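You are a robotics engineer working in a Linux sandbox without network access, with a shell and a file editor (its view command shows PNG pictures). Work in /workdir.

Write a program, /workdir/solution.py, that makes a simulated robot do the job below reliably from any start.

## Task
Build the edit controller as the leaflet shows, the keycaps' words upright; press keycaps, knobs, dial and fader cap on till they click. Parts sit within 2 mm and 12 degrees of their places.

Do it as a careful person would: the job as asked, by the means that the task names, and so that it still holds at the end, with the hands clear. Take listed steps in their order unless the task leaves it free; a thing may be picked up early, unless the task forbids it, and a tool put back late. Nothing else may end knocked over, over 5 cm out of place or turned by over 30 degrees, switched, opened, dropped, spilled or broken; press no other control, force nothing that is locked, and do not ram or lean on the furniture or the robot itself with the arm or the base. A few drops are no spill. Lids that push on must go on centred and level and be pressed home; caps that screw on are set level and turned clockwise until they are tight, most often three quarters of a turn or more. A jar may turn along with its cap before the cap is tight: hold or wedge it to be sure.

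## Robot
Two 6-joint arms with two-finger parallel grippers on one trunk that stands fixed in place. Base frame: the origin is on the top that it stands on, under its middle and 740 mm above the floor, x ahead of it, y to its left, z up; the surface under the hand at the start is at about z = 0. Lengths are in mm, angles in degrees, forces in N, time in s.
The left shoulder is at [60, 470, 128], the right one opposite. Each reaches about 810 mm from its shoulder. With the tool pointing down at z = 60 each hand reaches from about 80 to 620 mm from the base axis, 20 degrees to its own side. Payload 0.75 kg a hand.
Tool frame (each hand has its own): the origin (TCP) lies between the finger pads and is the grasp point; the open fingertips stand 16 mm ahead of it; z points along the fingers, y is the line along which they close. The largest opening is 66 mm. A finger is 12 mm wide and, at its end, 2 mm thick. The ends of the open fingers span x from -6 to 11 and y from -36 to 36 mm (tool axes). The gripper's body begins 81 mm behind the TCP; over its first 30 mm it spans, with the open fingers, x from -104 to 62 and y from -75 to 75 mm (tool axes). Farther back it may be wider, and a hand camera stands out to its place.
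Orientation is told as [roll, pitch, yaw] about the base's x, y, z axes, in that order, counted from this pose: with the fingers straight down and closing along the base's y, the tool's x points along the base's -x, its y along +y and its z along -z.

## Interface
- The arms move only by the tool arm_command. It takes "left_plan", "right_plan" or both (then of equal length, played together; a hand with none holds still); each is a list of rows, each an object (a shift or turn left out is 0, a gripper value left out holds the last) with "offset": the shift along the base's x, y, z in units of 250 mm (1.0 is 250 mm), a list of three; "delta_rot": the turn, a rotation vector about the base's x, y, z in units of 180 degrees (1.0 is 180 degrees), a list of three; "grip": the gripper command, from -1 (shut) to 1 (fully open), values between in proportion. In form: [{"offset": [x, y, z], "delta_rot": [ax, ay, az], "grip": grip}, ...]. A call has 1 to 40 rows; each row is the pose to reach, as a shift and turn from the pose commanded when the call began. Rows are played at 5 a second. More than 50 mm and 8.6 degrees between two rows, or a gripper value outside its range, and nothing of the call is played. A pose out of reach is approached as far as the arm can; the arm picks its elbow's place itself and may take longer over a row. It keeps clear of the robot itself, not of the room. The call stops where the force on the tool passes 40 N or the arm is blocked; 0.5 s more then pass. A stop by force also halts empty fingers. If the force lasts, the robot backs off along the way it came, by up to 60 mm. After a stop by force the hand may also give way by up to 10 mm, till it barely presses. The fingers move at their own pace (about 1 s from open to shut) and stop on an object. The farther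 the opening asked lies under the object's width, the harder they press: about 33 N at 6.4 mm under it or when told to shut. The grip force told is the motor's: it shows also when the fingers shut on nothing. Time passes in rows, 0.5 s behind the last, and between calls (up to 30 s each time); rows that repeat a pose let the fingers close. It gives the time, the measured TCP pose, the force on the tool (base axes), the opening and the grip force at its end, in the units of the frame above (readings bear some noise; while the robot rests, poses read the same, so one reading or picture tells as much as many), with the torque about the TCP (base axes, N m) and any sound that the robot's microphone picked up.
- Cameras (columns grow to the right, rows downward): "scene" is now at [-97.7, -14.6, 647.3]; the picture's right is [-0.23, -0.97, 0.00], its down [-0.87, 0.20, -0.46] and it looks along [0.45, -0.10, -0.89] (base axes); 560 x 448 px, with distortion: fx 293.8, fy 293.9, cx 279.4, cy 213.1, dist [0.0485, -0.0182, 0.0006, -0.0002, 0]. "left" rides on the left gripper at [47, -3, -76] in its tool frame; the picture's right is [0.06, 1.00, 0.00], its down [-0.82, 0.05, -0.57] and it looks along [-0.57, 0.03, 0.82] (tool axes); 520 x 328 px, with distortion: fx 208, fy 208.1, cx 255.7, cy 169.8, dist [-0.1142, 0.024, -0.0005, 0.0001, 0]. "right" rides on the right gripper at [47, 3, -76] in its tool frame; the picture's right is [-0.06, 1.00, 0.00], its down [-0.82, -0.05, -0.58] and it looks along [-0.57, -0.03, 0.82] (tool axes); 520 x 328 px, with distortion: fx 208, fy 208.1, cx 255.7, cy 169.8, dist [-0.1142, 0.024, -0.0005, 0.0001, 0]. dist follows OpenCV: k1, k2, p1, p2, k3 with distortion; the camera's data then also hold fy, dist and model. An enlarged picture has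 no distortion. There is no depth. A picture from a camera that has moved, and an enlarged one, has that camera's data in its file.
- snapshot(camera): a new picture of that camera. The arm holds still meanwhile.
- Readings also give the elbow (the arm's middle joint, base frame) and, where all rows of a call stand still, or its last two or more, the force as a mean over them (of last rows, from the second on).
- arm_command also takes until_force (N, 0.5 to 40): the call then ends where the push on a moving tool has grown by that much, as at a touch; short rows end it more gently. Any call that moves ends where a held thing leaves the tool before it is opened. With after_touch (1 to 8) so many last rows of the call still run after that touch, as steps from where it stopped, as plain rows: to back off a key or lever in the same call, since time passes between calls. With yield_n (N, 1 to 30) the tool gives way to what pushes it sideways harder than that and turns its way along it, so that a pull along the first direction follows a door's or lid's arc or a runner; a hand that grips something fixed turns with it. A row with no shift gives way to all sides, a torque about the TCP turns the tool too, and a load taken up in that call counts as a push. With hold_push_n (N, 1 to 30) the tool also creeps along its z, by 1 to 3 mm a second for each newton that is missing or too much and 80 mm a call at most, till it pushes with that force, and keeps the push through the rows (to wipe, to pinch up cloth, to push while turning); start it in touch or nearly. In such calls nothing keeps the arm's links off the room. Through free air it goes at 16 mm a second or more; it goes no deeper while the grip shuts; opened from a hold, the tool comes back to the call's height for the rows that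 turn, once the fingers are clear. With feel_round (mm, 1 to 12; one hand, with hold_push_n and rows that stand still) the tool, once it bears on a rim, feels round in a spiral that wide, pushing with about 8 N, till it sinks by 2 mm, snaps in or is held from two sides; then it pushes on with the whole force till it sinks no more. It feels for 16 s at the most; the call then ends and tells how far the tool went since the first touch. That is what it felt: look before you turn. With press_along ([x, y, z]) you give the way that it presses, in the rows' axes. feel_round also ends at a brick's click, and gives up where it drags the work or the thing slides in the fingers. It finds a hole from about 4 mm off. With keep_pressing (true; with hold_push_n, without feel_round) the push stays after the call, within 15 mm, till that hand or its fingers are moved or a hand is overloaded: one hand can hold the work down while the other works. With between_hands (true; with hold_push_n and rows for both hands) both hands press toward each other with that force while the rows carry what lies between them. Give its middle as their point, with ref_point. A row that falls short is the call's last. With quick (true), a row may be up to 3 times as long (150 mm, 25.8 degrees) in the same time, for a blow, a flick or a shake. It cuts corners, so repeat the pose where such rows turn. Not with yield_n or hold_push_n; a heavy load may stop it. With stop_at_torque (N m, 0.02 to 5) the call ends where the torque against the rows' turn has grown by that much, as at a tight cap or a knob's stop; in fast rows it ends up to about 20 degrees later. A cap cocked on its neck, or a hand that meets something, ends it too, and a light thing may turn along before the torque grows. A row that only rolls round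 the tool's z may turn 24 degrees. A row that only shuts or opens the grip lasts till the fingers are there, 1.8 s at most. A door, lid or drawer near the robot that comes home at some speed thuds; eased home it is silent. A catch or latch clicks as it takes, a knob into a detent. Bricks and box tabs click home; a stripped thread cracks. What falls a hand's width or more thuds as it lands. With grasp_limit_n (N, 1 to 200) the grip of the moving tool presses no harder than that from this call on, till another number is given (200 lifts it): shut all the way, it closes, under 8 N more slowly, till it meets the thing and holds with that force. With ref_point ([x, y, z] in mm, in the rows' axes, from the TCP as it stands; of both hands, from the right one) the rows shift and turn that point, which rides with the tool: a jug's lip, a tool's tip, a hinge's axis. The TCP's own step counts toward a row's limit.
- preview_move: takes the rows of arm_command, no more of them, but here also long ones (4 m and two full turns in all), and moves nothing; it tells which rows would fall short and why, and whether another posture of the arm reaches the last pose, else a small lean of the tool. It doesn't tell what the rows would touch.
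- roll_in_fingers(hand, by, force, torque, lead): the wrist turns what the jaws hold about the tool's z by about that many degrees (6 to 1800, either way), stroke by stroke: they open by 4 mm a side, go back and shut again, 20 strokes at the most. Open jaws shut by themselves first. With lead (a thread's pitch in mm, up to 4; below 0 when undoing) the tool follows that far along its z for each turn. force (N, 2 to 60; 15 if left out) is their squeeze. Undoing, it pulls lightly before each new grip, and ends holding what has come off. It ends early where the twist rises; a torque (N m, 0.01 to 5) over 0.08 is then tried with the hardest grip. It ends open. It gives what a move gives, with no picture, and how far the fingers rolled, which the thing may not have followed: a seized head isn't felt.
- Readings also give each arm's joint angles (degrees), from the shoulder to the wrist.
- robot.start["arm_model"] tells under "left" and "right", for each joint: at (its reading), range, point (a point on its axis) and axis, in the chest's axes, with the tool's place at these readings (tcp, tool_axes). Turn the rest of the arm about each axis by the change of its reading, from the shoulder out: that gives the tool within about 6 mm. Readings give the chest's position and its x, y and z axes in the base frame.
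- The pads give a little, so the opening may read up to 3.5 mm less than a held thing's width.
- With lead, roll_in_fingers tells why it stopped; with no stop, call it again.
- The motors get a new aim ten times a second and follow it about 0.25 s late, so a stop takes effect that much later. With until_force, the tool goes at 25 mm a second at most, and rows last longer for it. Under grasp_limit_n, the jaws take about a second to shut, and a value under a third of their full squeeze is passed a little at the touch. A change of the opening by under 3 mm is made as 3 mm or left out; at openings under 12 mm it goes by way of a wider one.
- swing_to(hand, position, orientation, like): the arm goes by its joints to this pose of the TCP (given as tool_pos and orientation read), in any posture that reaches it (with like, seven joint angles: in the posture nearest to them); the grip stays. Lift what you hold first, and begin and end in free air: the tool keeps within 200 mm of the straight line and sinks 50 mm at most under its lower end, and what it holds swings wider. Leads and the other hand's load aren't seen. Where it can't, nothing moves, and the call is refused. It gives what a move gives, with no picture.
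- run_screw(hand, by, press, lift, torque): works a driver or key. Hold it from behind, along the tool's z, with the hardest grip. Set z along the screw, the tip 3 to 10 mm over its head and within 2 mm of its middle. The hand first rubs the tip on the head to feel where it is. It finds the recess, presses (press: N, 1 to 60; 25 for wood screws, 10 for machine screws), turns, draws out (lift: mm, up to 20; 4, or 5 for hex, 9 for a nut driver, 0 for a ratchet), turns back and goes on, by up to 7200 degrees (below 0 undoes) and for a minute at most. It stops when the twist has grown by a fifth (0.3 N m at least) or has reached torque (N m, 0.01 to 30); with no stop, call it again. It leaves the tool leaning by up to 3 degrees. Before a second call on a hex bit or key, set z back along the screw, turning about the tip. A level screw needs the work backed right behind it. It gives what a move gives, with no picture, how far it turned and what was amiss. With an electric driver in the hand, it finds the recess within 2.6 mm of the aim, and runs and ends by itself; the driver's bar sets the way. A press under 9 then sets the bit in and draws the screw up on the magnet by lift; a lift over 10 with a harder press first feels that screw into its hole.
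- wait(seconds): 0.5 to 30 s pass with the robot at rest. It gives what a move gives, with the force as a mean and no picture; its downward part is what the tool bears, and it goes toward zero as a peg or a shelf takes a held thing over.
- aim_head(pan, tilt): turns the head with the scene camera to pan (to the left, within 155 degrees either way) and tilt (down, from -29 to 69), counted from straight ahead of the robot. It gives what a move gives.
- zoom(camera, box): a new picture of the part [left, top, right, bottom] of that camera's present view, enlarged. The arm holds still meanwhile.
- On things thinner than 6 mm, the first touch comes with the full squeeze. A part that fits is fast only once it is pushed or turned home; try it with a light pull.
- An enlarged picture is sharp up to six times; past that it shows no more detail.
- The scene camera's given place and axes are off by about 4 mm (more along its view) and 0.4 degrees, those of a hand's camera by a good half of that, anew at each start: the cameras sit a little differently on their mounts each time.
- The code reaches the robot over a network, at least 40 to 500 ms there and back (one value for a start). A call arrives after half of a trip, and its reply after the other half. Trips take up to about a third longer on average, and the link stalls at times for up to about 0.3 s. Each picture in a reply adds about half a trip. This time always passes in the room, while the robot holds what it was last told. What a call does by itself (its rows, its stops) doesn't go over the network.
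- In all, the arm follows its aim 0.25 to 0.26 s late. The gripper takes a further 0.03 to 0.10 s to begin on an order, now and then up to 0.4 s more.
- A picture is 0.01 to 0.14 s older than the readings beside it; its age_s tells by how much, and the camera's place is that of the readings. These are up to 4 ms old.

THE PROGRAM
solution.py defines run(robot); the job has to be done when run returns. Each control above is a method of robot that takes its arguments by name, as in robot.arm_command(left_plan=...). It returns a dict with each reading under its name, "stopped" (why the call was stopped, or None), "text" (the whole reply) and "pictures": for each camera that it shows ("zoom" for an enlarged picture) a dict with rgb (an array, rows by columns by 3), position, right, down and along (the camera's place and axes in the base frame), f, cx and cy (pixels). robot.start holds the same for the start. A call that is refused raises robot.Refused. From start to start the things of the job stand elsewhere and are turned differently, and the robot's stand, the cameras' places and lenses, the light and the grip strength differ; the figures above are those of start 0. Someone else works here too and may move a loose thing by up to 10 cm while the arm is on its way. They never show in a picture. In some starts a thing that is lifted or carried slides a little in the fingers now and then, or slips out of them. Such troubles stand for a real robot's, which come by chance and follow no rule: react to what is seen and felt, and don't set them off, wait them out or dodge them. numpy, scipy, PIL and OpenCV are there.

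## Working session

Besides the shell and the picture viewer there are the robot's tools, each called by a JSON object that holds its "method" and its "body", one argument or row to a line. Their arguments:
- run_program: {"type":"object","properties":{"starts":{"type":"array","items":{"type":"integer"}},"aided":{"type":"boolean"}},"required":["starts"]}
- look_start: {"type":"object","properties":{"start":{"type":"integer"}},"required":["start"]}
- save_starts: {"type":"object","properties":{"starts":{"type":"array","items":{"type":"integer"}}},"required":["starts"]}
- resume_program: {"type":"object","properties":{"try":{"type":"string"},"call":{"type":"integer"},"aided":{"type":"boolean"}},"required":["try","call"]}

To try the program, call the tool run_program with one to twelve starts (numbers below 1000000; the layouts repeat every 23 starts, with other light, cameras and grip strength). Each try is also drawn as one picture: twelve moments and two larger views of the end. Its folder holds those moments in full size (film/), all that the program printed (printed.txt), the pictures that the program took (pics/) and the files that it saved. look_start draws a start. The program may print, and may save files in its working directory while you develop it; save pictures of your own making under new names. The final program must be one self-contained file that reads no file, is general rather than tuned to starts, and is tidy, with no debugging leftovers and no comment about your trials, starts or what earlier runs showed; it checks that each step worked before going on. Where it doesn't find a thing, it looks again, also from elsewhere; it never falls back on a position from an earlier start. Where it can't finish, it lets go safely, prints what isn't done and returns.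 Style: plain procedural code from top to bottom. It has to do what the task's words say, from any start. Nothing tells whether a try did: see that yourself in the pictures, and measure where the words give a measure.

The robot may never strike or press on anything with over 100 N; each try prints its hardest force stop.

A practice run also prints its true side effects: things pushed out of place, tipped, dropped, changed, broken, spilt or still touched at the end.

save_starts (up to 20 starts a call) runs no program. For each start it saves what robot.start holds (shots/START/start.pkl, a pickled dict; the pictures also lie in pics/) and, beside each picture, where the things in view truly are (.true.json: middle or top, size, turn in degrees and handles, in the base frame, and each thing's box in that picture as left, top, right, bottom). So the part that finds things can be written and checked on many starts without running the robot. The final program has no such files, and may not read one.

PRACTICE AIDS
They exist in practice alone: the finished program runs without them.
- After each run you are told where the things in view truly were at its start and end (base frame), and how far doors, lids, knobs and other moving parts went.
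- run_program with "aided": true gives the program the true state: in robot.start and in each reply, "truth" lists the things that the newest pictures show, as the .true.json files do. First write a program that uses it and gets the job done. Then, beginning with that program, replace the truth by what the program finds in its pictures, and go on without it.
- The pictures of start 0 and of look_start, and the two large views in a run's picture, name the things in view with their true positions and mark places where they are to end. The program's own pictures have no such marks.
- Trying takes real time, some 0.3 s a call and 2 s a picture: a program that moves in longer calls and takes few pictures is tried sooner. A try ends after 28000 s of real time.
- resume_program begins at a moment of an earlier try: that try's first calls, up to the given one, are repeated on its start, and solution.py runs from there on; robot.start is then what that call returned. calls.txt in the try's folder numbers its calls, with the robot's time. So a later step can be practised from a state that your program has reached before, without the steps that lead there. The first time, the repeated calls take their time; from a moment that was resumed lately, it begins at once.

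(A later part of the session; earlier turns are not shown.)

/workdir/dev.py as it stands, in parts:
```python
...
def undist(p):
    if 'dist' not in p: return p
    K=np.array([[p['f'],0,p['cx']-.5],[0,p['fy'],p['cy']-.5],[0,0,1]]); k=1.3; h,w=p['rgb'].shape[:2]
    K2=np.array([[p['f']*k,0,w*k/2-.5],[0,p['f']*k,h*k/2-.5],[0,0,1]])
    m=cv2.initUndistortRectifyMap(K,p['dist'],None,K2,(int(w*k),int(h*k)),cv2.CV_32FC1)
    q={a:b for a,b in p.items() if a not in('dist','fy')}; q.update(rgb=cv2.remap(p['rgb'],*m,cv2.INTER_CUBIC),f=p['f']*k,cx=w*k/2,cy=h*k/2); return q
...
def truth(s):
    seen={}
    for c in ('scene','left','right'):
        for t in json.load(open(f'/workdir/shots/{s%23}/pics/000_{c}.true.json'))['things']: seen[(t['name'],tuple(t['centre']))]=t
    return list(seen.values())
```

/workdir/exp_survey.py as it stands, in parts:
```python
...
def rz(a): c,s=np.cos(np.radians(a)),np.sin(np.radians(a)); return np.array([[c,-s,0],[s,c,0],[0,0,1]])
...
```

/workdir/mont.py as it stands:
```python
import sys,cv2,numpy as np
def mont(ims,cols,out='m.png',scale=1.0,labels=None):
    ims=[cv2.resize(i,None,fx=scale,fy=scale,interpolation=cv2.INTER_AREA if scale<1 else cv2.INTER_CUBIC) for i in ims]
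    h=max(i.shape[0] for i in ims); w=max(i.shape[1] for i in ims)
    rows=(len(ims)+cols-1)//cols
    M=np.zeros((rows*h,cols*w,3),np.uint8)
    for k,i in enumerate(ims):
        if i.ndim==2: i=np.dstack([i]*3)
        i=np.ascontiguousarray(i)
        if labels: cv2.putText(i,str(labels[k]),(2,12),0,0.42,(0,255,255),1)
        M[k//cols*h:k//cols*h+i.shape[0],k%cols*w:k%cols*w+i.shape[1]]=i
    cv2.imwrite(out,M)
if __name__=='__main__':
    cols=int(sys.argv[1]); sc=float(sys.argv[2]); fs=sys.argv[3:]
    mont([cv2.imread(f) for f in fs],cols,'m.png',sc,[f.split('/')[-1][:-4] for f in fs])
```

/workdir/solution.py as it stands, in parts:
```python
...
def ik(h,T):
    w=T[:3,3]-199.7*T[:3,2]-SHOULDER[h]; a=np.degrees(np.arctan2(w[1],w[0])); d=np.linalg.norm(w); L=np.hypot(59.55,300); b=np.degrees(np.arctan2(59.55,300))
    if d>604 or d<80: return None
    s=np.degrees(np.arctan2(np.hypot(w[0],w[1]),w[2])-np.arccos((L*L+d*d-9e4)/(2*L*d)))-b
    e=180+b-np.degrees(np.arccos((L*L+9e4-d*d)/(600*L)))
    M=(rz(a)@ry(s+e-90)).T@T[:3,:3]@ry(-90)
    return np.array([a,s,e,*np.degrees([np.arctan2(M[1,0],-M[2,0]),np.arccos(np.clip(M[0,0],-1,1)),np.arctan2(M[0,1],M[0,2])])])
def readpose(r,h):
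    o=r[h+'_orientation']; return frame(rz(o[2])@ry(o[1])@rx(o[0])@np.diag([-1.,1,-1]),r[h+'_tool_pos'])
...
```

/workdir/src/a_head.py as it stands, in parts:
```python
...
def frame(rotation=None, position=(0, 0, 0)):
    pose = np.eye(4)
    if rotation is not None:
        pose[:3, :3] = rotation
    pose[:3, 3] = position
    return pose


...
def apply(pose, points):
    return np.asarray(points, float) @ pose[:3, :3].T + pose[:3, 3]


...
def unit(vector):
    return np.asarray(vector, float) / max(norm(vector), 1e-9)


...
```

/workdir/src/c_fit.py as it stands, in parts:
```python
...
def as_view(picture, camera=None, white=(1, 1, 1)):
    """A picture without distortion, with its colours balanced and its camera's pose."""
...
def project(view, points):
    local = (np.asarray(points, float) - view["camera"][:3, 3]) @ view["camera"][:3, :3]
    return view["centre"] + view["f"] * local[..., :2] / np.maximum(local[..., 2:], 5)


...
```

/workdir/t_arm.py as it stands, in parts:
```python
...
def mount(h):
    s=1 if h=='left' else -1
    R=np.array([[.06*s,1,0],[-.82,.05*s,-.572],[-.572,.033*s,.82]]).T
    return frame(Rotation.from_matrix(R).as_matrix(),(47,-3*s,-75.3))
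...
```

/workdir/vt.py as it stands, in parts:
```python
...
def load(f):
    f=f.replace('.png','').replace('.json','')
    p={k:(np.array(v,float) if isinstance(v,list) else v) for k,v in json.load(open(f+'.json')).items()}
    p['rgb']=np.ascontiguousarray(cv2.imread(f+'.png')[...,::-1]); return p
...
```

View /workdir/m1.png

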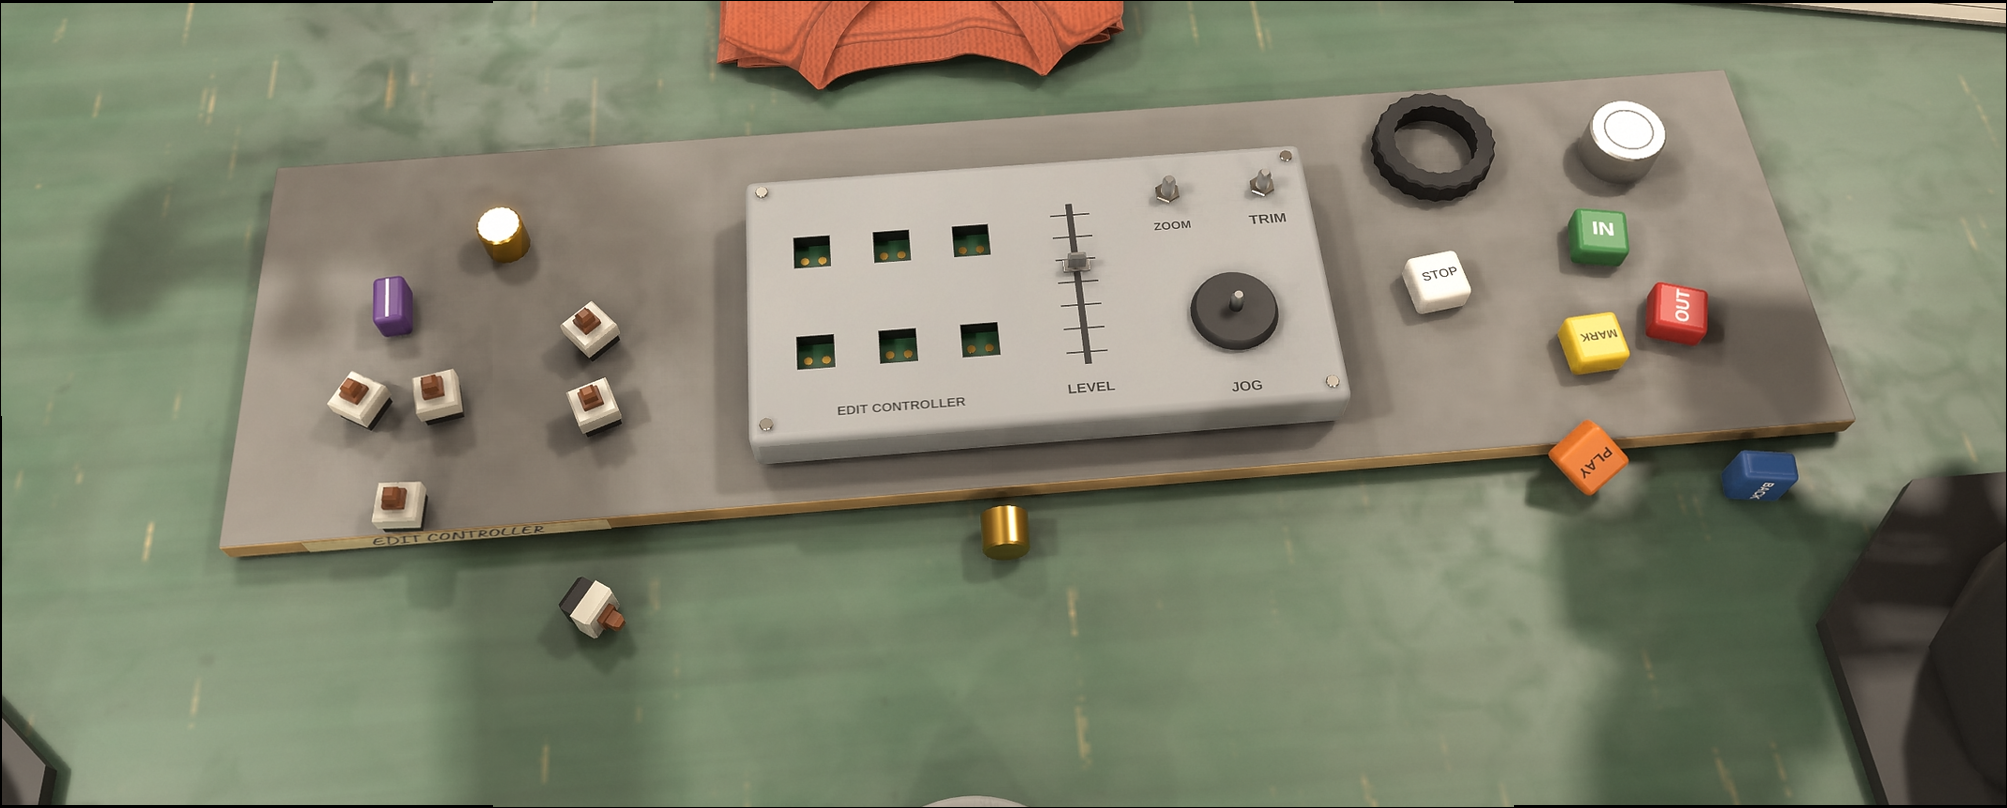

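View /workdir/m.png

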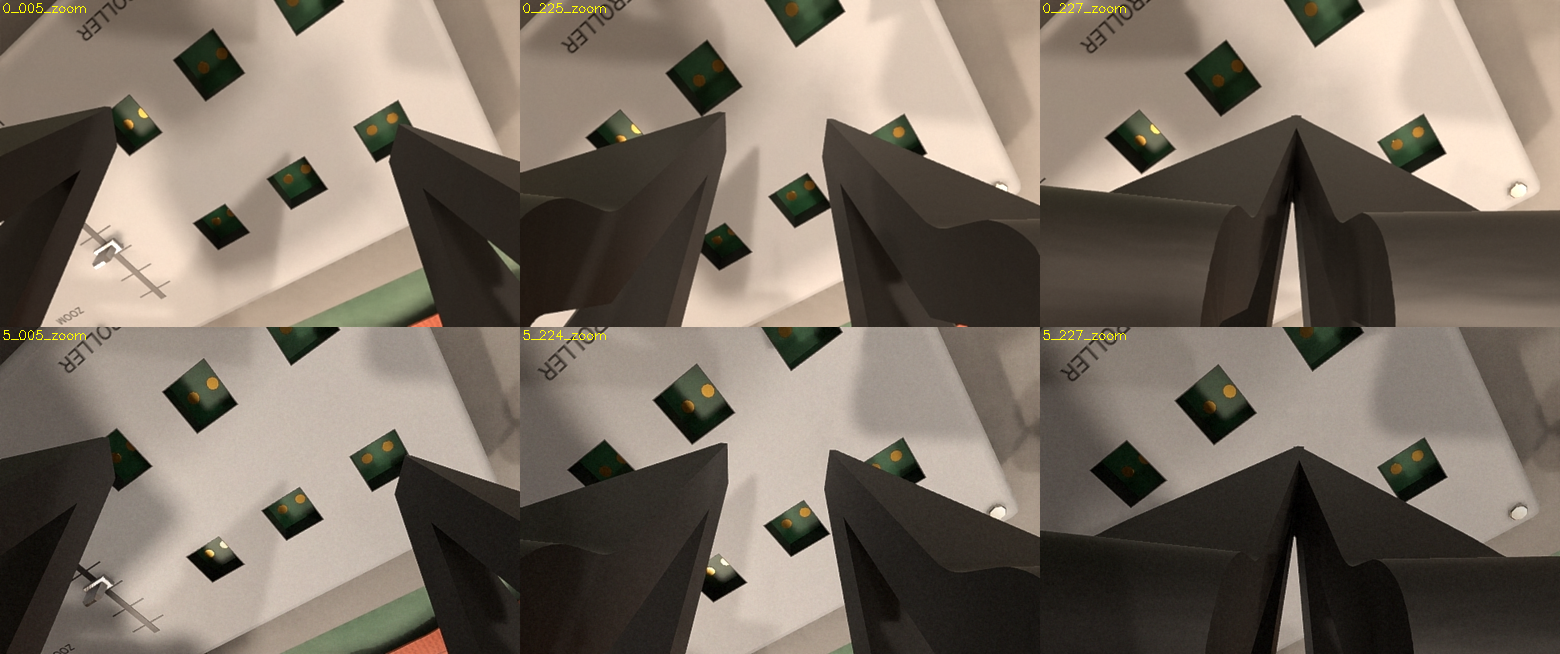

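```bash
cd /workdir; cat solution.py | sed -n '/#RUN/,$p' | head -50; tail -32 solution.py; python3 -c "
import pickle,numpy as np,kin
np.set_printoptions(precision=2,suppress=True,linewidth=170)
l=pickle.load(open('data/fing/0_log.pkl','rb'))
rows=[(t,r) for n,t,r in l if isinstance(t,tuple) and t[0]=='ramp']
q0=rows[0][0][2]
for t,r in rows:
    if t[1] in (5,0): print(t[1],r['time'],t[2]-q0,kin.ik('left',kin.readpose(r,'left'))-t[2],r['left_tool_pos'],r['left_contact_force'])
"
```

```text
        T0=fk(h,CMD[h]); rows=[]
        for q in qs[i:i+18]:
            T=fk(h,q); rows.append({'offset':((T[:3,3]-T0[:3,3])/250).tolist(),'delta_rot':(Rot.from_matrix(T[:3,:3]@T0[:3,:3].T).as_rotvec()/np.pi).tolist()})
            if grip is not None: rows[-1]['grip']=grip
        r=note(S['robot'].arm_command(**{h+'_plan':rows},**kw),('q',h,np.array(q))); CMD[h]=np.array(q)
        if r['stopped']: print('STOP',r['stopped'])
    return r
def jmove(h,q,**kw):
    q0=CMD[h]
    for n in range(1,200):
        qs=[q0+(q-q0)*k/n for k in range(n+1)]; Ts=[fk(h,x) for x in qs]
        if all(np.linalg.norm(a[:3,3]-b[:3,3])<35 and Rot.from_matrix(a[:3,:3]@b[:3,:3].T).magnitude()<np.radians(8.3) for a,b in zip(Ts,Ts[1:])): break
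    return play(h,qs[1:],**kw)
PARK={'left':np.array([0,-25,110,0,95,0.]),'right':np.array([0,-25,110,0,95,0.])}
def run(robot):
    begin(robot); h='left'
    swing(h,PARK[h])
    q0=ik(h,frame(rz(-40)@R0,[270,20,110])); jmove(h,q0)
    zoom(h,256,150,240,150)
    for j in range(6):
        for sg,n in ((1,8),(-1,14),(1,10)):
            for k in range(n):
                q=CMD[h].copy(); q[j]+=sg*(0.1,0.15,0.15,0.12,0.12,0.2)[j]; play(h,[q]); LOG[-1]=(0,('ramp',j,q),LOG[-1][2])
    for g in (-.3,-1):
        play(h,[CMD[h]],grip=g); zoom(h,256,150,240,150)
    q0=ik(h,frame(rz(-40)@R0,[280,10,62])); jmove(h,q0)
    for k in range(22):
        T,pts,ax=chain(h,q0); Jt=np.cross(ax,T[:3,3]-pts)/1000
        q=q0+Jt@[0,0,-(k+1)*2.]/np.array([3,4,3,1,1,1]); r=play(h,[q,q,q]); LOG[-1]=(0,('press',0,q),LOG[-1][2])
        if r['stopped'] or r[h+'_contact_force'][2]>30: break
    jmove(h,q0+[0,-4,0,0,0,0])
    end()
0 7.9 [0. 0. 0. 0. 0. 0.] [ 0.06  0.88  0.37 -0.03  0.49  0.38] [269.6, 23.9, 100.5] [-2.1, 4.7, -0.1]
0 8.7 [0.1 0.  0.  0.  0.  0. ] [-0.05  0.84  0.43  0.01  0.39  0.36] [269.7, 23.8, 100.6] [-1.6, 4.1, -0.3]
0 9.5 [0.2 0.  0.  0.  0.  0. ] [-0.15  0.9   0.35  0.04 -0.13  0.35] [270.7, 21.9, 100.4] [1.3, -2.3, 1.1]
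0 10.3 [0.3 0.  0.  0.  0.  0. ] [-0.25  0.91  0.36  0.04 -0.15  0.35] [270.7, 21.9, 100.3] [0.5, -1.6, 0.8]
0 11.2 [0.4 0.  0.  0.  0.  0. ] [-0.23  0.89  0.38  0.04 -0.16  0.27] [271.6, 22.4, 100.3] [-0.7, 1.1, 0.2]
0 12.0 [0.5 0.  0.  0.  0.  0. ] [-0.3   0.95  0.29 -0.01 -0.03  0.31] [271.7, 22.5, 100.3] [0.7, -2.5, -0.3]
0 12.8 [0.6 0.  0.  0.  0.  0. ] [-0.27  0.9   0.36 -0.05  0.04  0.34] [272.3, 23.4, 100.4] [-1.9, 1.9, -0.4]
0 13.6 [0.7 0.  0.  0.  0.  0. ] [-0.35  0.91  0.35  0.04  0.09  0.25] [272.7, 23.7, 100.4] [-0.6, 0.7, 0.4]
0 14.4 [0.6 0.  0.  0.  0.  0. ] [-0.26  0.93  0.31  0.04  0.1   0.24] [272.7, 23.6, 100.4] [-0.1, -1.4, 0.0]
0 15.2 [0.5 0.  0.  0.  0.  0. ] [-0.11  0.86  0.45 -0.01 -0.09  0.2 ] [273.0, 23.6, 100.3] [1.8, -3.4, 1.0]
0 16.1 [0.4 0.  0.  0.  0.  0. ] [-0.03  0.9   0.57  0.04 -0.13  0.17] [272.8, 24.0, 99.3] [1.7, -4.3, 2.0]
0 16.9 [0.3 0.  0.  0.  0.  0. ] [ 0.07  0.91  0.58  0.04 -0.14  0.07] [272.8, 24.0, 99.2] [1.3, -1.6, 0.1]
0 17.7 [0.2 0.  0.  0.  0.  0. ] [ 0.18  0.89  0.61  0.03 -0.16 -0.12] [272.8, 24.1, 99.2] [0.1, -0.5, 0.3]
0 18.5 [0.1 0.  0.  0.  0.  0. ] [ 0.19  0.92  0.55  0.13 -0.09 -0.12] [272.4, 23.9, 99.2] [-1.3, 2.2, -1.0]
0 19.3 [0. 0. 0. 0. 0. 0.] [ 0.18  0.9   0.6   0.13 -0.11 -0.03] [271.5, 23.6, 99.2] [1.4, -0.7, -0.4]
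0 20.1 [-0.1  0.   0.   0.   0.   0. ] [ 0.26  0.9   0.6   0.13 -0.11 -0.06] [271.3, 23.5, 99.2] [1.0, -0.7, 0.5]
0 21.0 [-0.2  0.   0.   0.   0.   0. ] [ 0.24  0.9   0.55  0.13 -0.07 -0.08] [270.4, 23.0, 99.4] [-0.1, 1.3, 0.0]
0 21.8 [-0.3  0.   0.   0.   0.   0. ] [ 0.15  0.91  0.57  0.13 -0.1  -0.07] [268.9, 22.3, 99.2] [-0.1, 1.7, -0.5]
0 22.6 [-0.4  0.   0.   0.   0.   0. ] [ 0.24  0.9   0.59  0.13 -0.1  -0.18] [268.8, 22.3, 99.2] [-0.3, 0.9, -0.1]
0 23.4 [-0.5  0.   0.   0.   0.   0. ] [ 0.36  0.89  0.61 -0.01 -0.06 -0.13] [268.5, 22.4, 99.2] [1.0, -0.6, 0.5]
0 24.2 [-0.6  0.   0.   0.   0.   0. ] [ 0.3   0.87  0.6   0.08 -0.22 -0.11] [267.7, 21.4, 99.4] [1.2, -2.4, 0.4]
0 25.0 [-0.7  0.   0.   0.   0.   0. ] [ 0.22  0.86  0.6   0.08 -0.21 -0.09] [266.3, 20.8, 99.5] [0.6, 0.5, -0.3]
0 25.9 [-0.6  0.   0.   0.   0.   0. ] [ 0.11  0.85  0.63  0.08 -0.23 -0.1 ] [266.2, 20.8, 99.4] [0.5, -0.1, -0.1]
0 26.7 [-0.5  0.   0.   0.   0.   0. ] [-0.    0.84  0.65  0.08 -0.24 -0.11] [266.1, 20.8, 99.4] [1.6, -1.2, 0.3]
0 27.5 [-0.4  0.   0.   0.   0.   0. ] [-0.1   0.84  0.65  0.08 -0.24 -0.11] [266.1, 20.8, 99.4] [-0.2, -0.2, -0.6]
0 28.3 [-0.3  0.   0.   0.   0.   0. ] [-0.2   0.84  0.65  0.08 -0.24 -0.01] [266.1, 20.8, 99.4] [0.0, 0.7, -0.1]
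0 29.1 [-0.2  0.   0.   0.   0.   0. ] [-0.29  0.85  0.63  0.08 -0.23 -0.  ] [266.2, 20.8, 99.4] [-0.4, -0.5, -0.3]
0 29.9 [-0.1  0.   0.   0.   0.   0. ] [-0.35  0.84  0.65  0.08 -0.24  0.04] [266.5, 21.0, 99.4] [-1.1, 0.1, -0.2]
0 30.8 [0. 0. 0. 0. 0. 0.] [-0.37  0.86  0.64  0.17 -0.21  0.01] [267.4, 21.5, 99.3] [-0.9, 0.3, 0.6]
0 31.6 [0.1 0.  0.  0.  0.  0. ] [-0.43  0.87  0.63  0.17 -0.2  -0.06] [267.7, 21.6, 99.3] [0.9, -1.3, 0.7]
0 32.4 [0.2 0.  0.  0.  0.  0. ] [-0.36  0.85  0.67  0.17 -0.23  0.01] [269.0, 22.3, 99.2] [-0.5, -0.1, -0.8]
0 33.4 [0.3 0.  0.  0.  0.  0. ] [-0.15  0.94  0.48  0.05  0.36  0.05] [270.5, 24.4, 99.4] [-2.6, 5.0, -1.4]
5 139.4 [0.3  0.6  0.6  0.48 0.48 0.2 ] [ 0.03  0.95  0.49 -0.    0.4  -0.01] [271.1, 30.1, 91.3] [-2.3, 3.3, -0.9]
5 140.3 [0.3  0.6  0.6  0.48 0.48 0.4 ] [ 0.02  0.97  0.44 -0.01  0.43 -0.21] [271.1, 30.0, 91.4] [-2.1, 3.6, -0.3]
5 141.1 [0.3  0.6  0.6  0.48 0.48 0.6 ] [ 0.01  0.94  0.49 -0.05  0.05 -0.13] [271.4, 28.9, 91.3] [0.6, -2.2, 1.3]
5 141.9 [0.3  0.6  0.6  0.48 0.48 0.8 ] [ 0.01  0.94  0.49 -0.05  0.05 -0.33] [271.4, 28.9, 91.3] [0.4, -1.3, 1.1]
5 142.7 [0.3  0.6  0.6  0.48 0.48 1.  ] [-0.02  0.91  0.57  0.09 -0.04 -0.48] [271.6, 29.0, 91.2] [0.7, -1.2, 0.2]
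5 143.5 [0.3  0.6  0.6  0.48 0.48 1.2 ] [-0.02  0.91  0.57  0.09 -0.04 -0.68] [271.6, 29.0, 91.2] [0.7, -1.3, 0.2]
5 144.3 [0.3  0.6  0.6  0.48 0.48 1.4 ] [-0.03  0.92  0.57  0.22 -0.02 -0.32] [271.8, 29.2, 91.1] [0.8, -0.9, 0.7]
5 145.2 [0.3  0.6  0.6  0.48 0.48 1.6 ] [-0.03  0.92  0.57  0.22 -0.02 -0.52] [271.8, 29.2, 91.1] [-0.1, 1.9, 0.1]
5 146.0 [0.3  0.6  0.6  0.48 0.48 1.4 ] [-0.03  0.92  0.57  0.22 -0.02 -0.32] [271.8, 29.2, 91.1] [-0.1, 1.6, -0.3]
5 146.8 [0.3  0.6  0.6  0.48 0.48 1.2 ] [-0.03  0.92  0.57  0.22 -0.02 -0.12] [271.8, 29.2, 91.1] [-0.3, -0.5, -0.3]
5 147.6 [0.3  0.6  0.6  0.48 0.48 1.  ] [-0.02  0.91  0.59  0.22 -0.03  0.1 ] [271.9, 29.3, 91.1] [0.4, 0.9, -0.4]
5 148.5 [0.3  0.6  0.6  0.48 0.48 0.8 ] [-0.03  0.9   0.6   0.22 -0.04  0.29] [271.8, 29.3, 91.1] [-0.4, -0.4, 0.0]
5 149.3 [0.3  0.6  0.6  0.48 0.48 0.6 ] [ 0.01  0.92  0.71  0.15 -0.52  0.33] [272.4, 28.3, 90.3] [1.7, -3.2, 1.0]
5 150.2 [0.3  0.6  0.6  0.48 0.48 0.4 ] [-0.02  0.92  0.7   0.07 -0.1   0.42] [271.3, 29.3, 90.4] [-0.9, 2.3, -1.0]
5 151.0 [0.3  0.6  0.6  0.48 0.48 0.2 ] [-0.02  0.92  0.68  0.07 -0.08  0.62] [271.3, 29.3, 90.5] [-1.6, 2.2, -0.6]
5 151.8 [0.3  0.6  0.6  0.48 0.48 0.  ] [-0.01  0.94  0.66  0.07  0.06  0.03] [271.2, 29.7, 90.5] [-0.5, 2.5, -0.2]
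5 152.6 [ 0.3   0.6   0.6   0.48  0.48 -0.2 ] [-0.02  0.95  0.61  0.07  0.09  0.23] [271.2, 29.6, 90.6] [-0.4, 1.4, 0.0]
5 153.4 [ 0.3   0.6   0.6   0.48  0.48 -0.4 ] [-0.02  0.95  0.61  0.07  0.09  0.43] [271.2, 29.6, 90.6] [-0.4, 1.1, -1.1]
5 154.3 [ 0.3   0.6   0.6   0.48  0.48 -0.6 ] [-0.02  1.    0.56  0.11  0.24  0.42] [271.2, 29.9, 90.5] [-0.4, 3.3, 0.0]
5 155.1 [ 0.3   0.6   0.6   0.48  0.48 -0.8 ] [-0.02  0.97  0.58  0.05  0.11  0.53] [271.2, 29.5, 90.6] [-0.7, 1.7, -0.3]
5 155.9 [ 0.3   0.6   0.6   0.48  0.48 -1.  ] [-0.04  0.97  0.56  0.1   0.04  0.7 ] [271.3, 29.2, 90.7] [-0.3, 0.6, -0.7]
5 156.7 [ 0.3   0.6   0.6   0.48  0.48 -1.2 ] [0.01 0.95 0.56 0.06 0.29 0.17] [271.2, 30.1, 90.9] [-1.2, 3.7, -1.7]
5 157.5 [ 0.3   0.6   0.6   0.48  0.48 -1.  ] [-0.01  0.92  0.65  0.05  0.01 -0.06] [271.3, 29.5, 90.7] [0.0, -0.9, 0.7]
5 158.3 [ 0.3   0.6   0.6   0.48  0.48 -0.8 ] [-0.01  0.94  0.62  0.05  0.02 -0.26] [271.3, 29.4, 90.7] [0.4, -1.2, 0.3]
5 159.2 [ 0.3   0.6   0.6   0.48  0.48 -0.6 ] [-0.01  0.99  0.54  0.11  0.19 -0.27] [271.4, 29.7, 90.7] [-0.1, 1.9, -0.3]
5 160.0 [ 0.3   0.6   0.6   0.48  0.48 -0.4 ] [-0.01  0.98  0.53  0.11  0.2  -0.47] [271.4, 29.7, 90.8] [-2.1, 2.1, -1.1]
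5 160.8 [ 0.3   0.6   0.6   0.48  0.48 -0.2 ] [-0.01  0.96  0.56  0.08 -0.18 -0.37] [271.8, 28.6, 90.7] [0.0, -2.4, 0.6]
5 161.6 [0.3  0.6  0.6  0.48 0.48 0.  ] [-0.02  1.    0.52  0.17 -0.13 -0.5 ] [272.0, 28.7, 90.6] [0.1, -2.3, 1.0]
5 162.4 [0.3  0.6  0.6  0.48 0.48 0.2 ] [-0.02  1.    0.52  0.17 -0.13 -0.7 ] [272.0, 28.7, 90.6] [0.8, -2.1, 0.3]
5 163.3 [0.3  0.6  0.6  0.48 0.48 0.4 ] [-0.    0.97  0.57  0.08  0.12 -0.16] [271.4, 29.6, 90.7] [-0.5, 2.6, 0.0]
5 164.1 [0.3  0.6  0.6  0.48 0.48 0.6 ] [-0.01  0.94  0.62  0.08  0.1  -0.37] [271.3, 29.7, 90.7] [-2.0, 1.6, -0.6]
5 164.9 [0.3  0.6  0.6  0.48 0.48 0.8 ] [-0.03  0.92  0.64  0.09 -0.13 -0.29] [271.5, 29.0, 90.7] [1.7, -1.1, 0.7]
```

```bash
cd /workdir
python3 -c "
from dev import *
ims=[]
for f in ('0_005','0_225'):
    p=load(f'data/fing/{f}_zoom'); im=(255*(p['rgb'][...,::-1]/255.)**0.55).astype(np.uint8); im=cv2.resize(im,None,fx=2,fy=2,interpolation=cv2.INTER_CUBIC)
    for x in range(0,1040,100): cv2.line(im,(x,0),(x,8),(0,255,255)); 
    ims.append(im); print({k:v for k,v in p.items() if k!='rgb'})
p=undist(load('data/s0/017_left')); ims.append(cv2.resize((255*(p['rgb'][...,::-1]/255.)**0.55).astype(np.uint8),(1040,656)))
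p=load(f'data/fing/0_227_zoom'); ims.append(cv2.resize((255*(p['rgb'][...,::-1]/255.)**0.55).astype(np.uint8),None,fx=2,fy=2))
mont(ims,2,scale=.9)
for s in range(23):
    t=[t for t in truth(s) if t['name']=='controller case'][0]
    T=frame(rz(t['yaw']),t['centre']); P=apply(T,[(x,y,0) for x,y in SOCKETS+[LEVER]+SHAFTS+[HUB]])
    f=135 if s in(7,11) else 185
    print(s,t['centre'],t['yaw'],t['tilt'],'over front',np.maximum(f-P[:,0],0).round(),'back',np.maximum(P[:,0]-f-182,0).max().round(),'reach',np.minimum(norm(P[:,:2]-[60,470],axis=1),norm(P[:,:2]-[60,-470],axis=1)).max().round())
"
```

```text
{'position': array([232. ,  50.7, 176.9]), 'right': array([0.6 , 0.8 , 0.01]), 'down': array([ 0.66, -0.51,  0.55]), 'along': array([ 0.45, -0.32, -0.83]), 'f': 423.5, 'cx': 259.2, 'cy': 207.3, 'age_s': 0.13}
{'position': array([234.5,  53.7, 167.6]), 'right': array([0.6 , 0.8 , 0.04]), 'down': array([ 0.66, -0.52,  0.54]), 'along': array([ 0.45, -0.3 , -0.84]), 'f': 423.5, 'cx': 259.2, 'cy': 207.3, 'age_s': 0.117}
0 [275.0, -50.0, 37.0] -90.0 0 over front [0. 0. 0. 0. 0. 0. 0. 0. 0. 0.] back 0.0 reach 516.0
1 [275.0, -50.0, 37.0] -90.0 0 over front [0. 0. 0. 0. 0. 0. 0. 0. 0. 0.] back 0.0 reach 516.0
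2 [275.0, -50.0, 37.0] -90.0 0 over front [0. 0. 0. 0. 0. 0. 0. 0. 0. 0.] back 0.0 reach 516.0
3 [232.0, -69.0, 37.0] 97.0 0 over front [ 0.  0.  0.  0.  0.  0.  0.  4. 10.  0.] back 0.0 reach 489.0
4 [219.0, -38.0, 37.0] 126.0 0 over front [ 0.  0.  0.  0.  0.  0.  0. 39. 65.  0.] back 0.0 reach 468.0
5 [275.0, -50.0, 37.0] -90.0 0 over front [0. 0. 0. 0. 0. 0. 0. 0. 0. 0.] back 0.0 reach 516.0
6 [269.0, -62.0, 37.0] -74.0 0 over front [0. 0. 0. 0. 0. 0. 0. 0. 0. 0.] back 0.0 reach 511.0
7 [225.0, 0.0, 37.0] -90.0 0 over front [0. 0. 0. 0. 0. 0. 0. 0. 0. 0.] back 0.0 reach 484.0
8 [249.0, -67.0, 37.0] -90.0 0 over front [0. 0. 0. 0. 0. 0. 0. 0. 0. 0.] back 0.0 reach 514.0
9 [228.0, -61.0, 37.0] 46.0 0 over front [45. 20.  0.  8.  0.  0.  0.  0.  0.  0.] back 0.0 reach 515.0
10 [275.0, -50.0, 37.0] -90.0 0 over front [0. 0. 0. 0. 0. 0. 0. 0. 0. 0.] back 0.0 reach 516.0
11 [225.0, 0.0, 37.0] -90.0 0 over front [0. 0. 0. 0. 0. 0. 0. 0. 0. 0.] back 0.0 reach 484.0
12 [275.0, -50.0, 37.0] -90.0 0 over front [0. 0. 0. 0. 0. 0. 0. 0. 0. 0.] back 0.0 reach 516.0
13 [275.0, -50.0, 37.0] -90.0 0 over front [0. 0. 0. 0. 0. 0. 0. 0. 0. 0.] back 0.0 reach 516.0
14 [179.0, -58.0, 32.0] -93.0 9 over front [ 0.  0.  0. 27. 29. 30.  0.  0.  0. 32.] back 0.0 reach 489.0
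15 [219.0, -65.0, 35.0] -150.0 2 over front [ 0.  0.  0.  0.  0.  0.  0.  0. 38. 50.] back 0.0 reach 518.0
16 [275.0, -50.0, 37.0] -90.0 0 over front [0. 0. 0. 0. 0. 0. 0. 0. 0. 0.] back 0.0 reach 516.0
17 [244.0, -32.0, 37.0] 147.0 0 over front [ 0.  0.  0.  0.  0.  0.  0. 19. 56.  0.] back 0.0 reach 497.0
18 [200.0, -57.0, 34.0] -132.0 5 over front [ 0.  0.  0.  0.  0.  0.  0.  0. 25. 58.] back 0.0 reach 522.0
19 [237.0, -41.0, 37.0] 137.0 0 over front [ 0.  0.  0.  0.  0.  0.  0. 25. 57.  0.] back 0.0 reach 480.0
20 [228.0, -56.0, 37.0] 138.0 0 over front [ 0.  0.  0.  0.  0.  0.  0. 34. 67.  5.] back 0.0 reach 469.0
21 [266.0, 19.0, 35.0] -179.0 1 over front [ 0.  0.  0.  0.  0.  0.  0.  0. 26.  3.] back 0.0 reach 557.0
22 [275.0, -50.0, 37.0] -90.0 0 over front [0. 0. 0. 0. 0. 0. 0. 0. 0. 0.] back 0.0 reach 516.0
```

View /workdir/m.png

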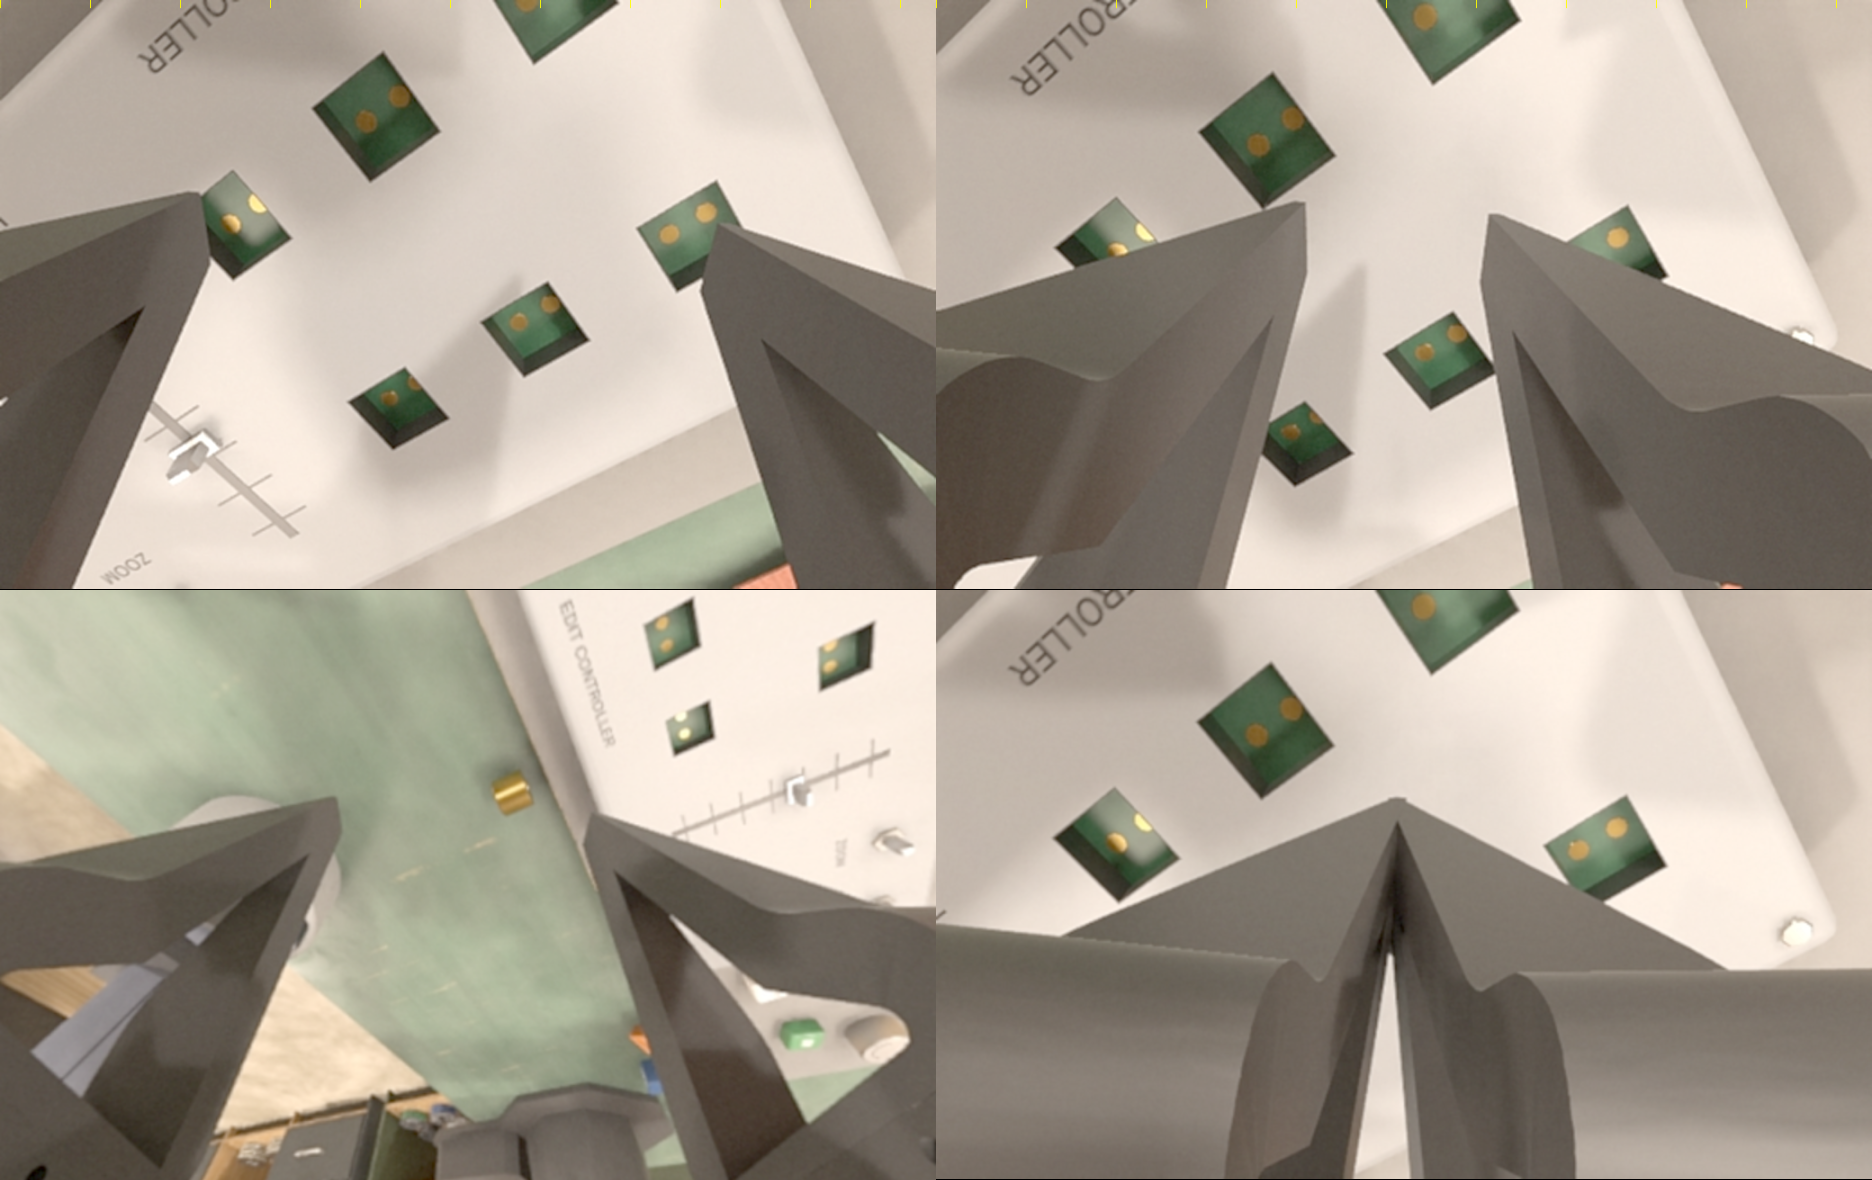

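```bash
cd /workdir; python3 -c "
from dev import *
from t_arm import mount
M=mount('left')
def hit(f,pts,off,gap,plane):
    p=load(f'data/fing/{f}_zoom'); v=as_view(p,M)
    for u in pts:
        r=ray(v,(np.array(u)-off)/1.8-.5); e=M[:3,3]
        if plane=='x':
            n=np.array([1,0,.36]); t=(7.5+15.5*.36-n@e)/(n@r)
        else: t=(np.sign(r[1])*gap/2-e[1])/r[1]
        P=e+t*r; print(f,plane,u,P, 'beyond pad',round(abs(P[1])-gap/2,1))
hit('0_225',[(1304,203),(1295,203),(1100,262),(936,312),(1492,214),(1500,215),(1700,298),(1870,370),(1105,380),(1690,410),(1030,358),(1775,397)],(936,0),23,'x')
hit('0_227',[(1397,799),(1060,936),(1730,969),(1318,980),(1480,990),(1290,962),(1520,974)],(936,589),0,'x')
hit('0_005',[(198,193),(210,262),(72,588),(0,283),(720,224),(701,290),(797,588),(936,350)],(0,0),66,'y')
"; python3 - <<'E'
import pickle
l=pickle.load(open('/workdir/data/fing/0_log.pkl','rb'))
print([(r.get('left_finger_gap')) for n,t,r in l if isinstance(t,tuple) and t[0]=='q'])
d=pickle.load(open('/workdir/shots/0/start.pkl','rb'))
print(d.keys())
for c in ('left','right','scene'): print({k:v for k,v in d['pictures'][c].items() if k!='rgb'})
E
```

```text
0_225 x (1304, 203) [ -2.15 -16.22  42.3 ] beyond pad 4.7
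0_225 x (1295, 203) [ -1.61 -17.49  40.8 ] beyond pad 6.0
0_225 x (1100, 262) [ 25.45 -19.76 -34.36] beyond pad 8.3
0_225 x (936, 312) [ 30.98 -20.18 -49.71] beyond pad 8.7
0_225 x (1492, 214) [-1.82 14.43 41.38] beyond pad 2.9
0_225 x (1500, 215) [-1.25 15.5  39.8 ] beyond pad 4.0
0_225 x (1700, 298) [ 25.98  15.82 -35.84] beyond pad 4.3
0_225 x (1870, 370) [ 31.59  15.73 -51.42] beyond pad 4.2
0_225 x (1105, 380) [ 33.71 -10.85 -57.31] beyond pad -0.6
0_225 x (1690, 410) [ 33.76   6.28 -57.46] beyond pad -5.2
0_225 x (1030, 358) [ 33.03 -13.89 -55.42] beyond pad 2.4
0_225 x (1775, 397) [ 33.12   9.79 -55.67] beyond pad -1.7
0_227 x (1397, 799) [-0.38 -1.12 37.4 ] beyond pad 1.1
0_227 x (1060, 936) [ 32.5  -13.6  -53.94] beyond pad 13.6
0_227 x (1730, 969) [ 32.47   9.16 -53.87] beyond pad 9.2
0_227 x (1318, 980) [ 33.73  -4.69 -57.37] beyond pad 4.7
0_227 x (1480, 990) [ 33.81   0.03 -57.57] beyond pad 0.0
0_227 x (1290, 962) [ 33.12  -5.72 -55.66] beyond pad 5.7
0_227 x (1520, 974) [ 33.14   1.54 -55.73] beyond pad 1.5
0_005 y (198, 193) [ 10.73 -33.    11.59] beyond pad 0.0
0_005 y (210, 262) [  1.27 -33.    12.24] beyond pad 0.0
0_005 y (72, 588) [ -6.26 -33.   -33.18] beyond pad 0.0
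0_005 y (0, 283) [ 20.72 -33.   -29.65] beyond pad 0.0
0_005 y (720, 224) [ 7.43 33.   19.04] beyond pad 0.0
0_005 y (701, 290) [-2.77 33.   19.52] beyond pad 0.0
0_005 y (797, 588) [-11.16  33.   -25.88] beyond pad 0.0
0_005 y (936, 350) [ 18.65  33.   -28.66] beyond pad 0.0
[66.1, 66.1, 66.1, 23.5, 0.0, 0.0, 0.0]
dict_keys(['stopped', 'text', 'time', 'left_tool_pos', 'left_orientation', 'left_contact_force', 'left_torque', 'left_finger_gap', 'left_grip_force', 'left_joint angles', 'left_elbow', 'right_tool_pos', 'right_orientation', 'right_contact_force', 'right_torque', 'right_finger_gap', 'right_grip_force', 'right_joint angles', 'right_elbow', 'chest position', 'chest axes', 'head pan, tilt', 'pictures', 'arm_model'])
{'position': array([288.6, 106.7, 308.7]), 'right': array([-0.0536,  0.9984,  0.0181]), 'down': array([0.8244, 0.034 , 0.5651]), 'along': array([ 0.5636,  0.0452, -0.8249]), 'f': 208.0, 'cx': 255.7, 'cy': 169.8, 'fy': 208.1, 'dist': array([-1.142e-01,  2.400e-02, -5.000e-04,  1.000e-04,  0.000e+00]), 'model': 'radial', 'age_s': 0.116}
{'position': array([ 287.5, -247. ,  352.2]), 'right': array([ 0.0555,  0.9984, -0.0134]), 'down': array([ 0.8259, -0.0384,  0.5625]), 'along': array([ 0.5611, -0.0422, -0.8266]), 'f': 208.0, 'cx': 255.7, 'cy': 169.8, 'fy': 208.1, 'dist': array([-1.142e-01,  2.400e-02, -5.000e-04,  1.000e-04,  0.000e+00]), 'model': 'radial', 'age_s': 0.123}
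{'position': array([-97.7, -14.6, 647.3]), 'right': array([-0.2276, -0.9738,  0.    ]), 'down': array([-0.8658,  0.2024, -0.4576]), 'along': array([ 0.4456, -0.1041, -0.8892]), 'f': 293.8, 'cx': 279.4, 'cy': 213.1, 'fy': 293.9, 'dist': array([ 0.0485, -0.0182,  0.0006, -0.0002,  0.    ]), 'model': 'radial', 'age_s': 0.104}
```

```bash
cd /workdir; python3 -c "
from dev import *
from t_arm import mount
M=mount('left')
def rays(f,pts,off,gap,sg):
    p=load(f'data/fing/{f}_zoom'); v=as_view(p,M)
    return M[:3,3]-[0,sg*gap/2,0],[unit(ray(v,(np.array(u)-off)/1.8-.5)) for u in pts]
V={'a':('0_005',(0,0),66.1),'b':('0_225',(936,0),23.5),'c':('0_227',(936,589),0)}
def line(sg,obs):
    A=[];b=[]
    for k,pts in obs.items():
        e,r=rays(V[k][0],pts,V[k][1],V[k][2],sg); n=unit(np.cross(*r)); A.append(n); b.append(n@e)
    A=np.array(A);b=np.array(b)
    for z in (16,0,-20,-40): print('  z',z,np.linalg.lstsq(A[:,:2],b-A[:,2]*z,rcond=None)[0],end='')
    print()
def point(sg,obs):
    A=0;b=0
    for k,pt in obs.items():
        e,(r,)=rays(V[k][0],[pt],V[k][1],V[k][2],sg); P=np.eye(3)-np.outer(r,r); A=A+P; b=b+P@e
    print(sg,np.linalg.solve(A,b))
line(-1,dict(a=[(190,192),(0,232)],b=[(1295,203),(936,312)],c=[(1393,799),(1060,936)]))
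line(1,dict(a=[(724,224),(936,290)],b=[(1500,215),(1870,370)],c=[(1403,799),(1730,969)]))
print('inner +x'); line(-1,dict(a=[(198,193),(0,283)],b=[(1304,203),(1105,380)]));line(1,dict(a=[(720,224),(936,350)],b=[(1492,214),(1690,410)]))
print('inner -x'); line(-1,dict(a=[(210,262),(72,588)],b=[(1307,270),(1226,588)]));line(1,dict(a=[(701,290),(797,588)],b=[(1480,283),(1532,588)]))
point(-1,dict(a=(198,193),b=(1304,203),c=(1397,799)));point(1,dict(a=(720,224),b=(1492,214),c=(1397,799)))
point(-1,dict(a=(210,262),b=(1307,270)));point(1,dict(a=(701,290),b=(1480,283)))
point(-1,dict(b=(1105,380),c=(1318,980)));point(1,dict(b=(1690,410),c=(1480,990)))
point(-1,dict(b=(1030,358),c=(1290,962)));point(1,dict(b=(1775,397),c=(1520,974)))
"
```

```text
  z 16 [9.74 0.17]  z 0 [12.85 -7.16]  z -20 [ 16.75 -16.32]  z -40 [ 20.64 -25.49]
  z 16 [ 8.9  -1.03]  z 0 [12.55  4.98]  z -20 [17.1  12.49]  z -40 [21.66 20.  ]
inner +x
  z 16 [ 8.89 -1.46]  z 0 [11.68 -3.6 ]  z -20 [15.17 -6.27]  z -40 [18.66 -8.95]
  z 16 [ 8.49 -0.75]  z 0 [11.2   1.43]  z -20 [14.59  4.15]  z -40 [17.98  6.87]
inner -x
  z 16 [-0.8  -1.29]  z 0 [-6.68 -2.9 ]  z -20 [-14.03  -4.91]  z -40 [-21.38  -6.92]
  z 16 [-0.37 -1.68]  z 0 [-6.31 -0.08]  z -20 [-13.74   1.91]  z -40 [-21.17   3.91]
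-1 [ 8.79 -1.49 15.99]
1 [ 8.97 -1.38 15.37]
-1 [-0.67 -1.25 16.06]
1 [-0.79 -1.55 15.53]
-1 [ 21.63  -6.23 -40.99]
1 [ 22.01   2.75 -41.67]
-1 [ 26.78  -6.98 -46.62]
1 [ 27.19   3.49 -47.31]
```

```bash
cd /workdir; python3 -c "
from dev import *
ims=[]
for s in (0,3,7,8,11,14,21,22):
    p=undist(load(f'shots/{s}/pics/000_scene')); v=as_view(p); im=np.ascontiguousarray(p['rgb'][...,::-1])
    for x in (0,400,450,500,550):
        a=project(v,[(x,y,0) for y in (-500,500)]).astype(int); cv2.line(im,tuple(a[0].tolist()),tuple(a[1].tolist()),(0,255,255),1)
    for y in (-400,-200,0,200):
        a=project(v,[(x,y,0) for x in (0,600)]).astype(int); cv2.line(im,tuple(a[0].tolist()),tuple(a[1].tolist()),(255,255,0),1)
    ims.append(im[:470])
mont(ims,4,scale=.66)
"
```

```text
(no output)
```

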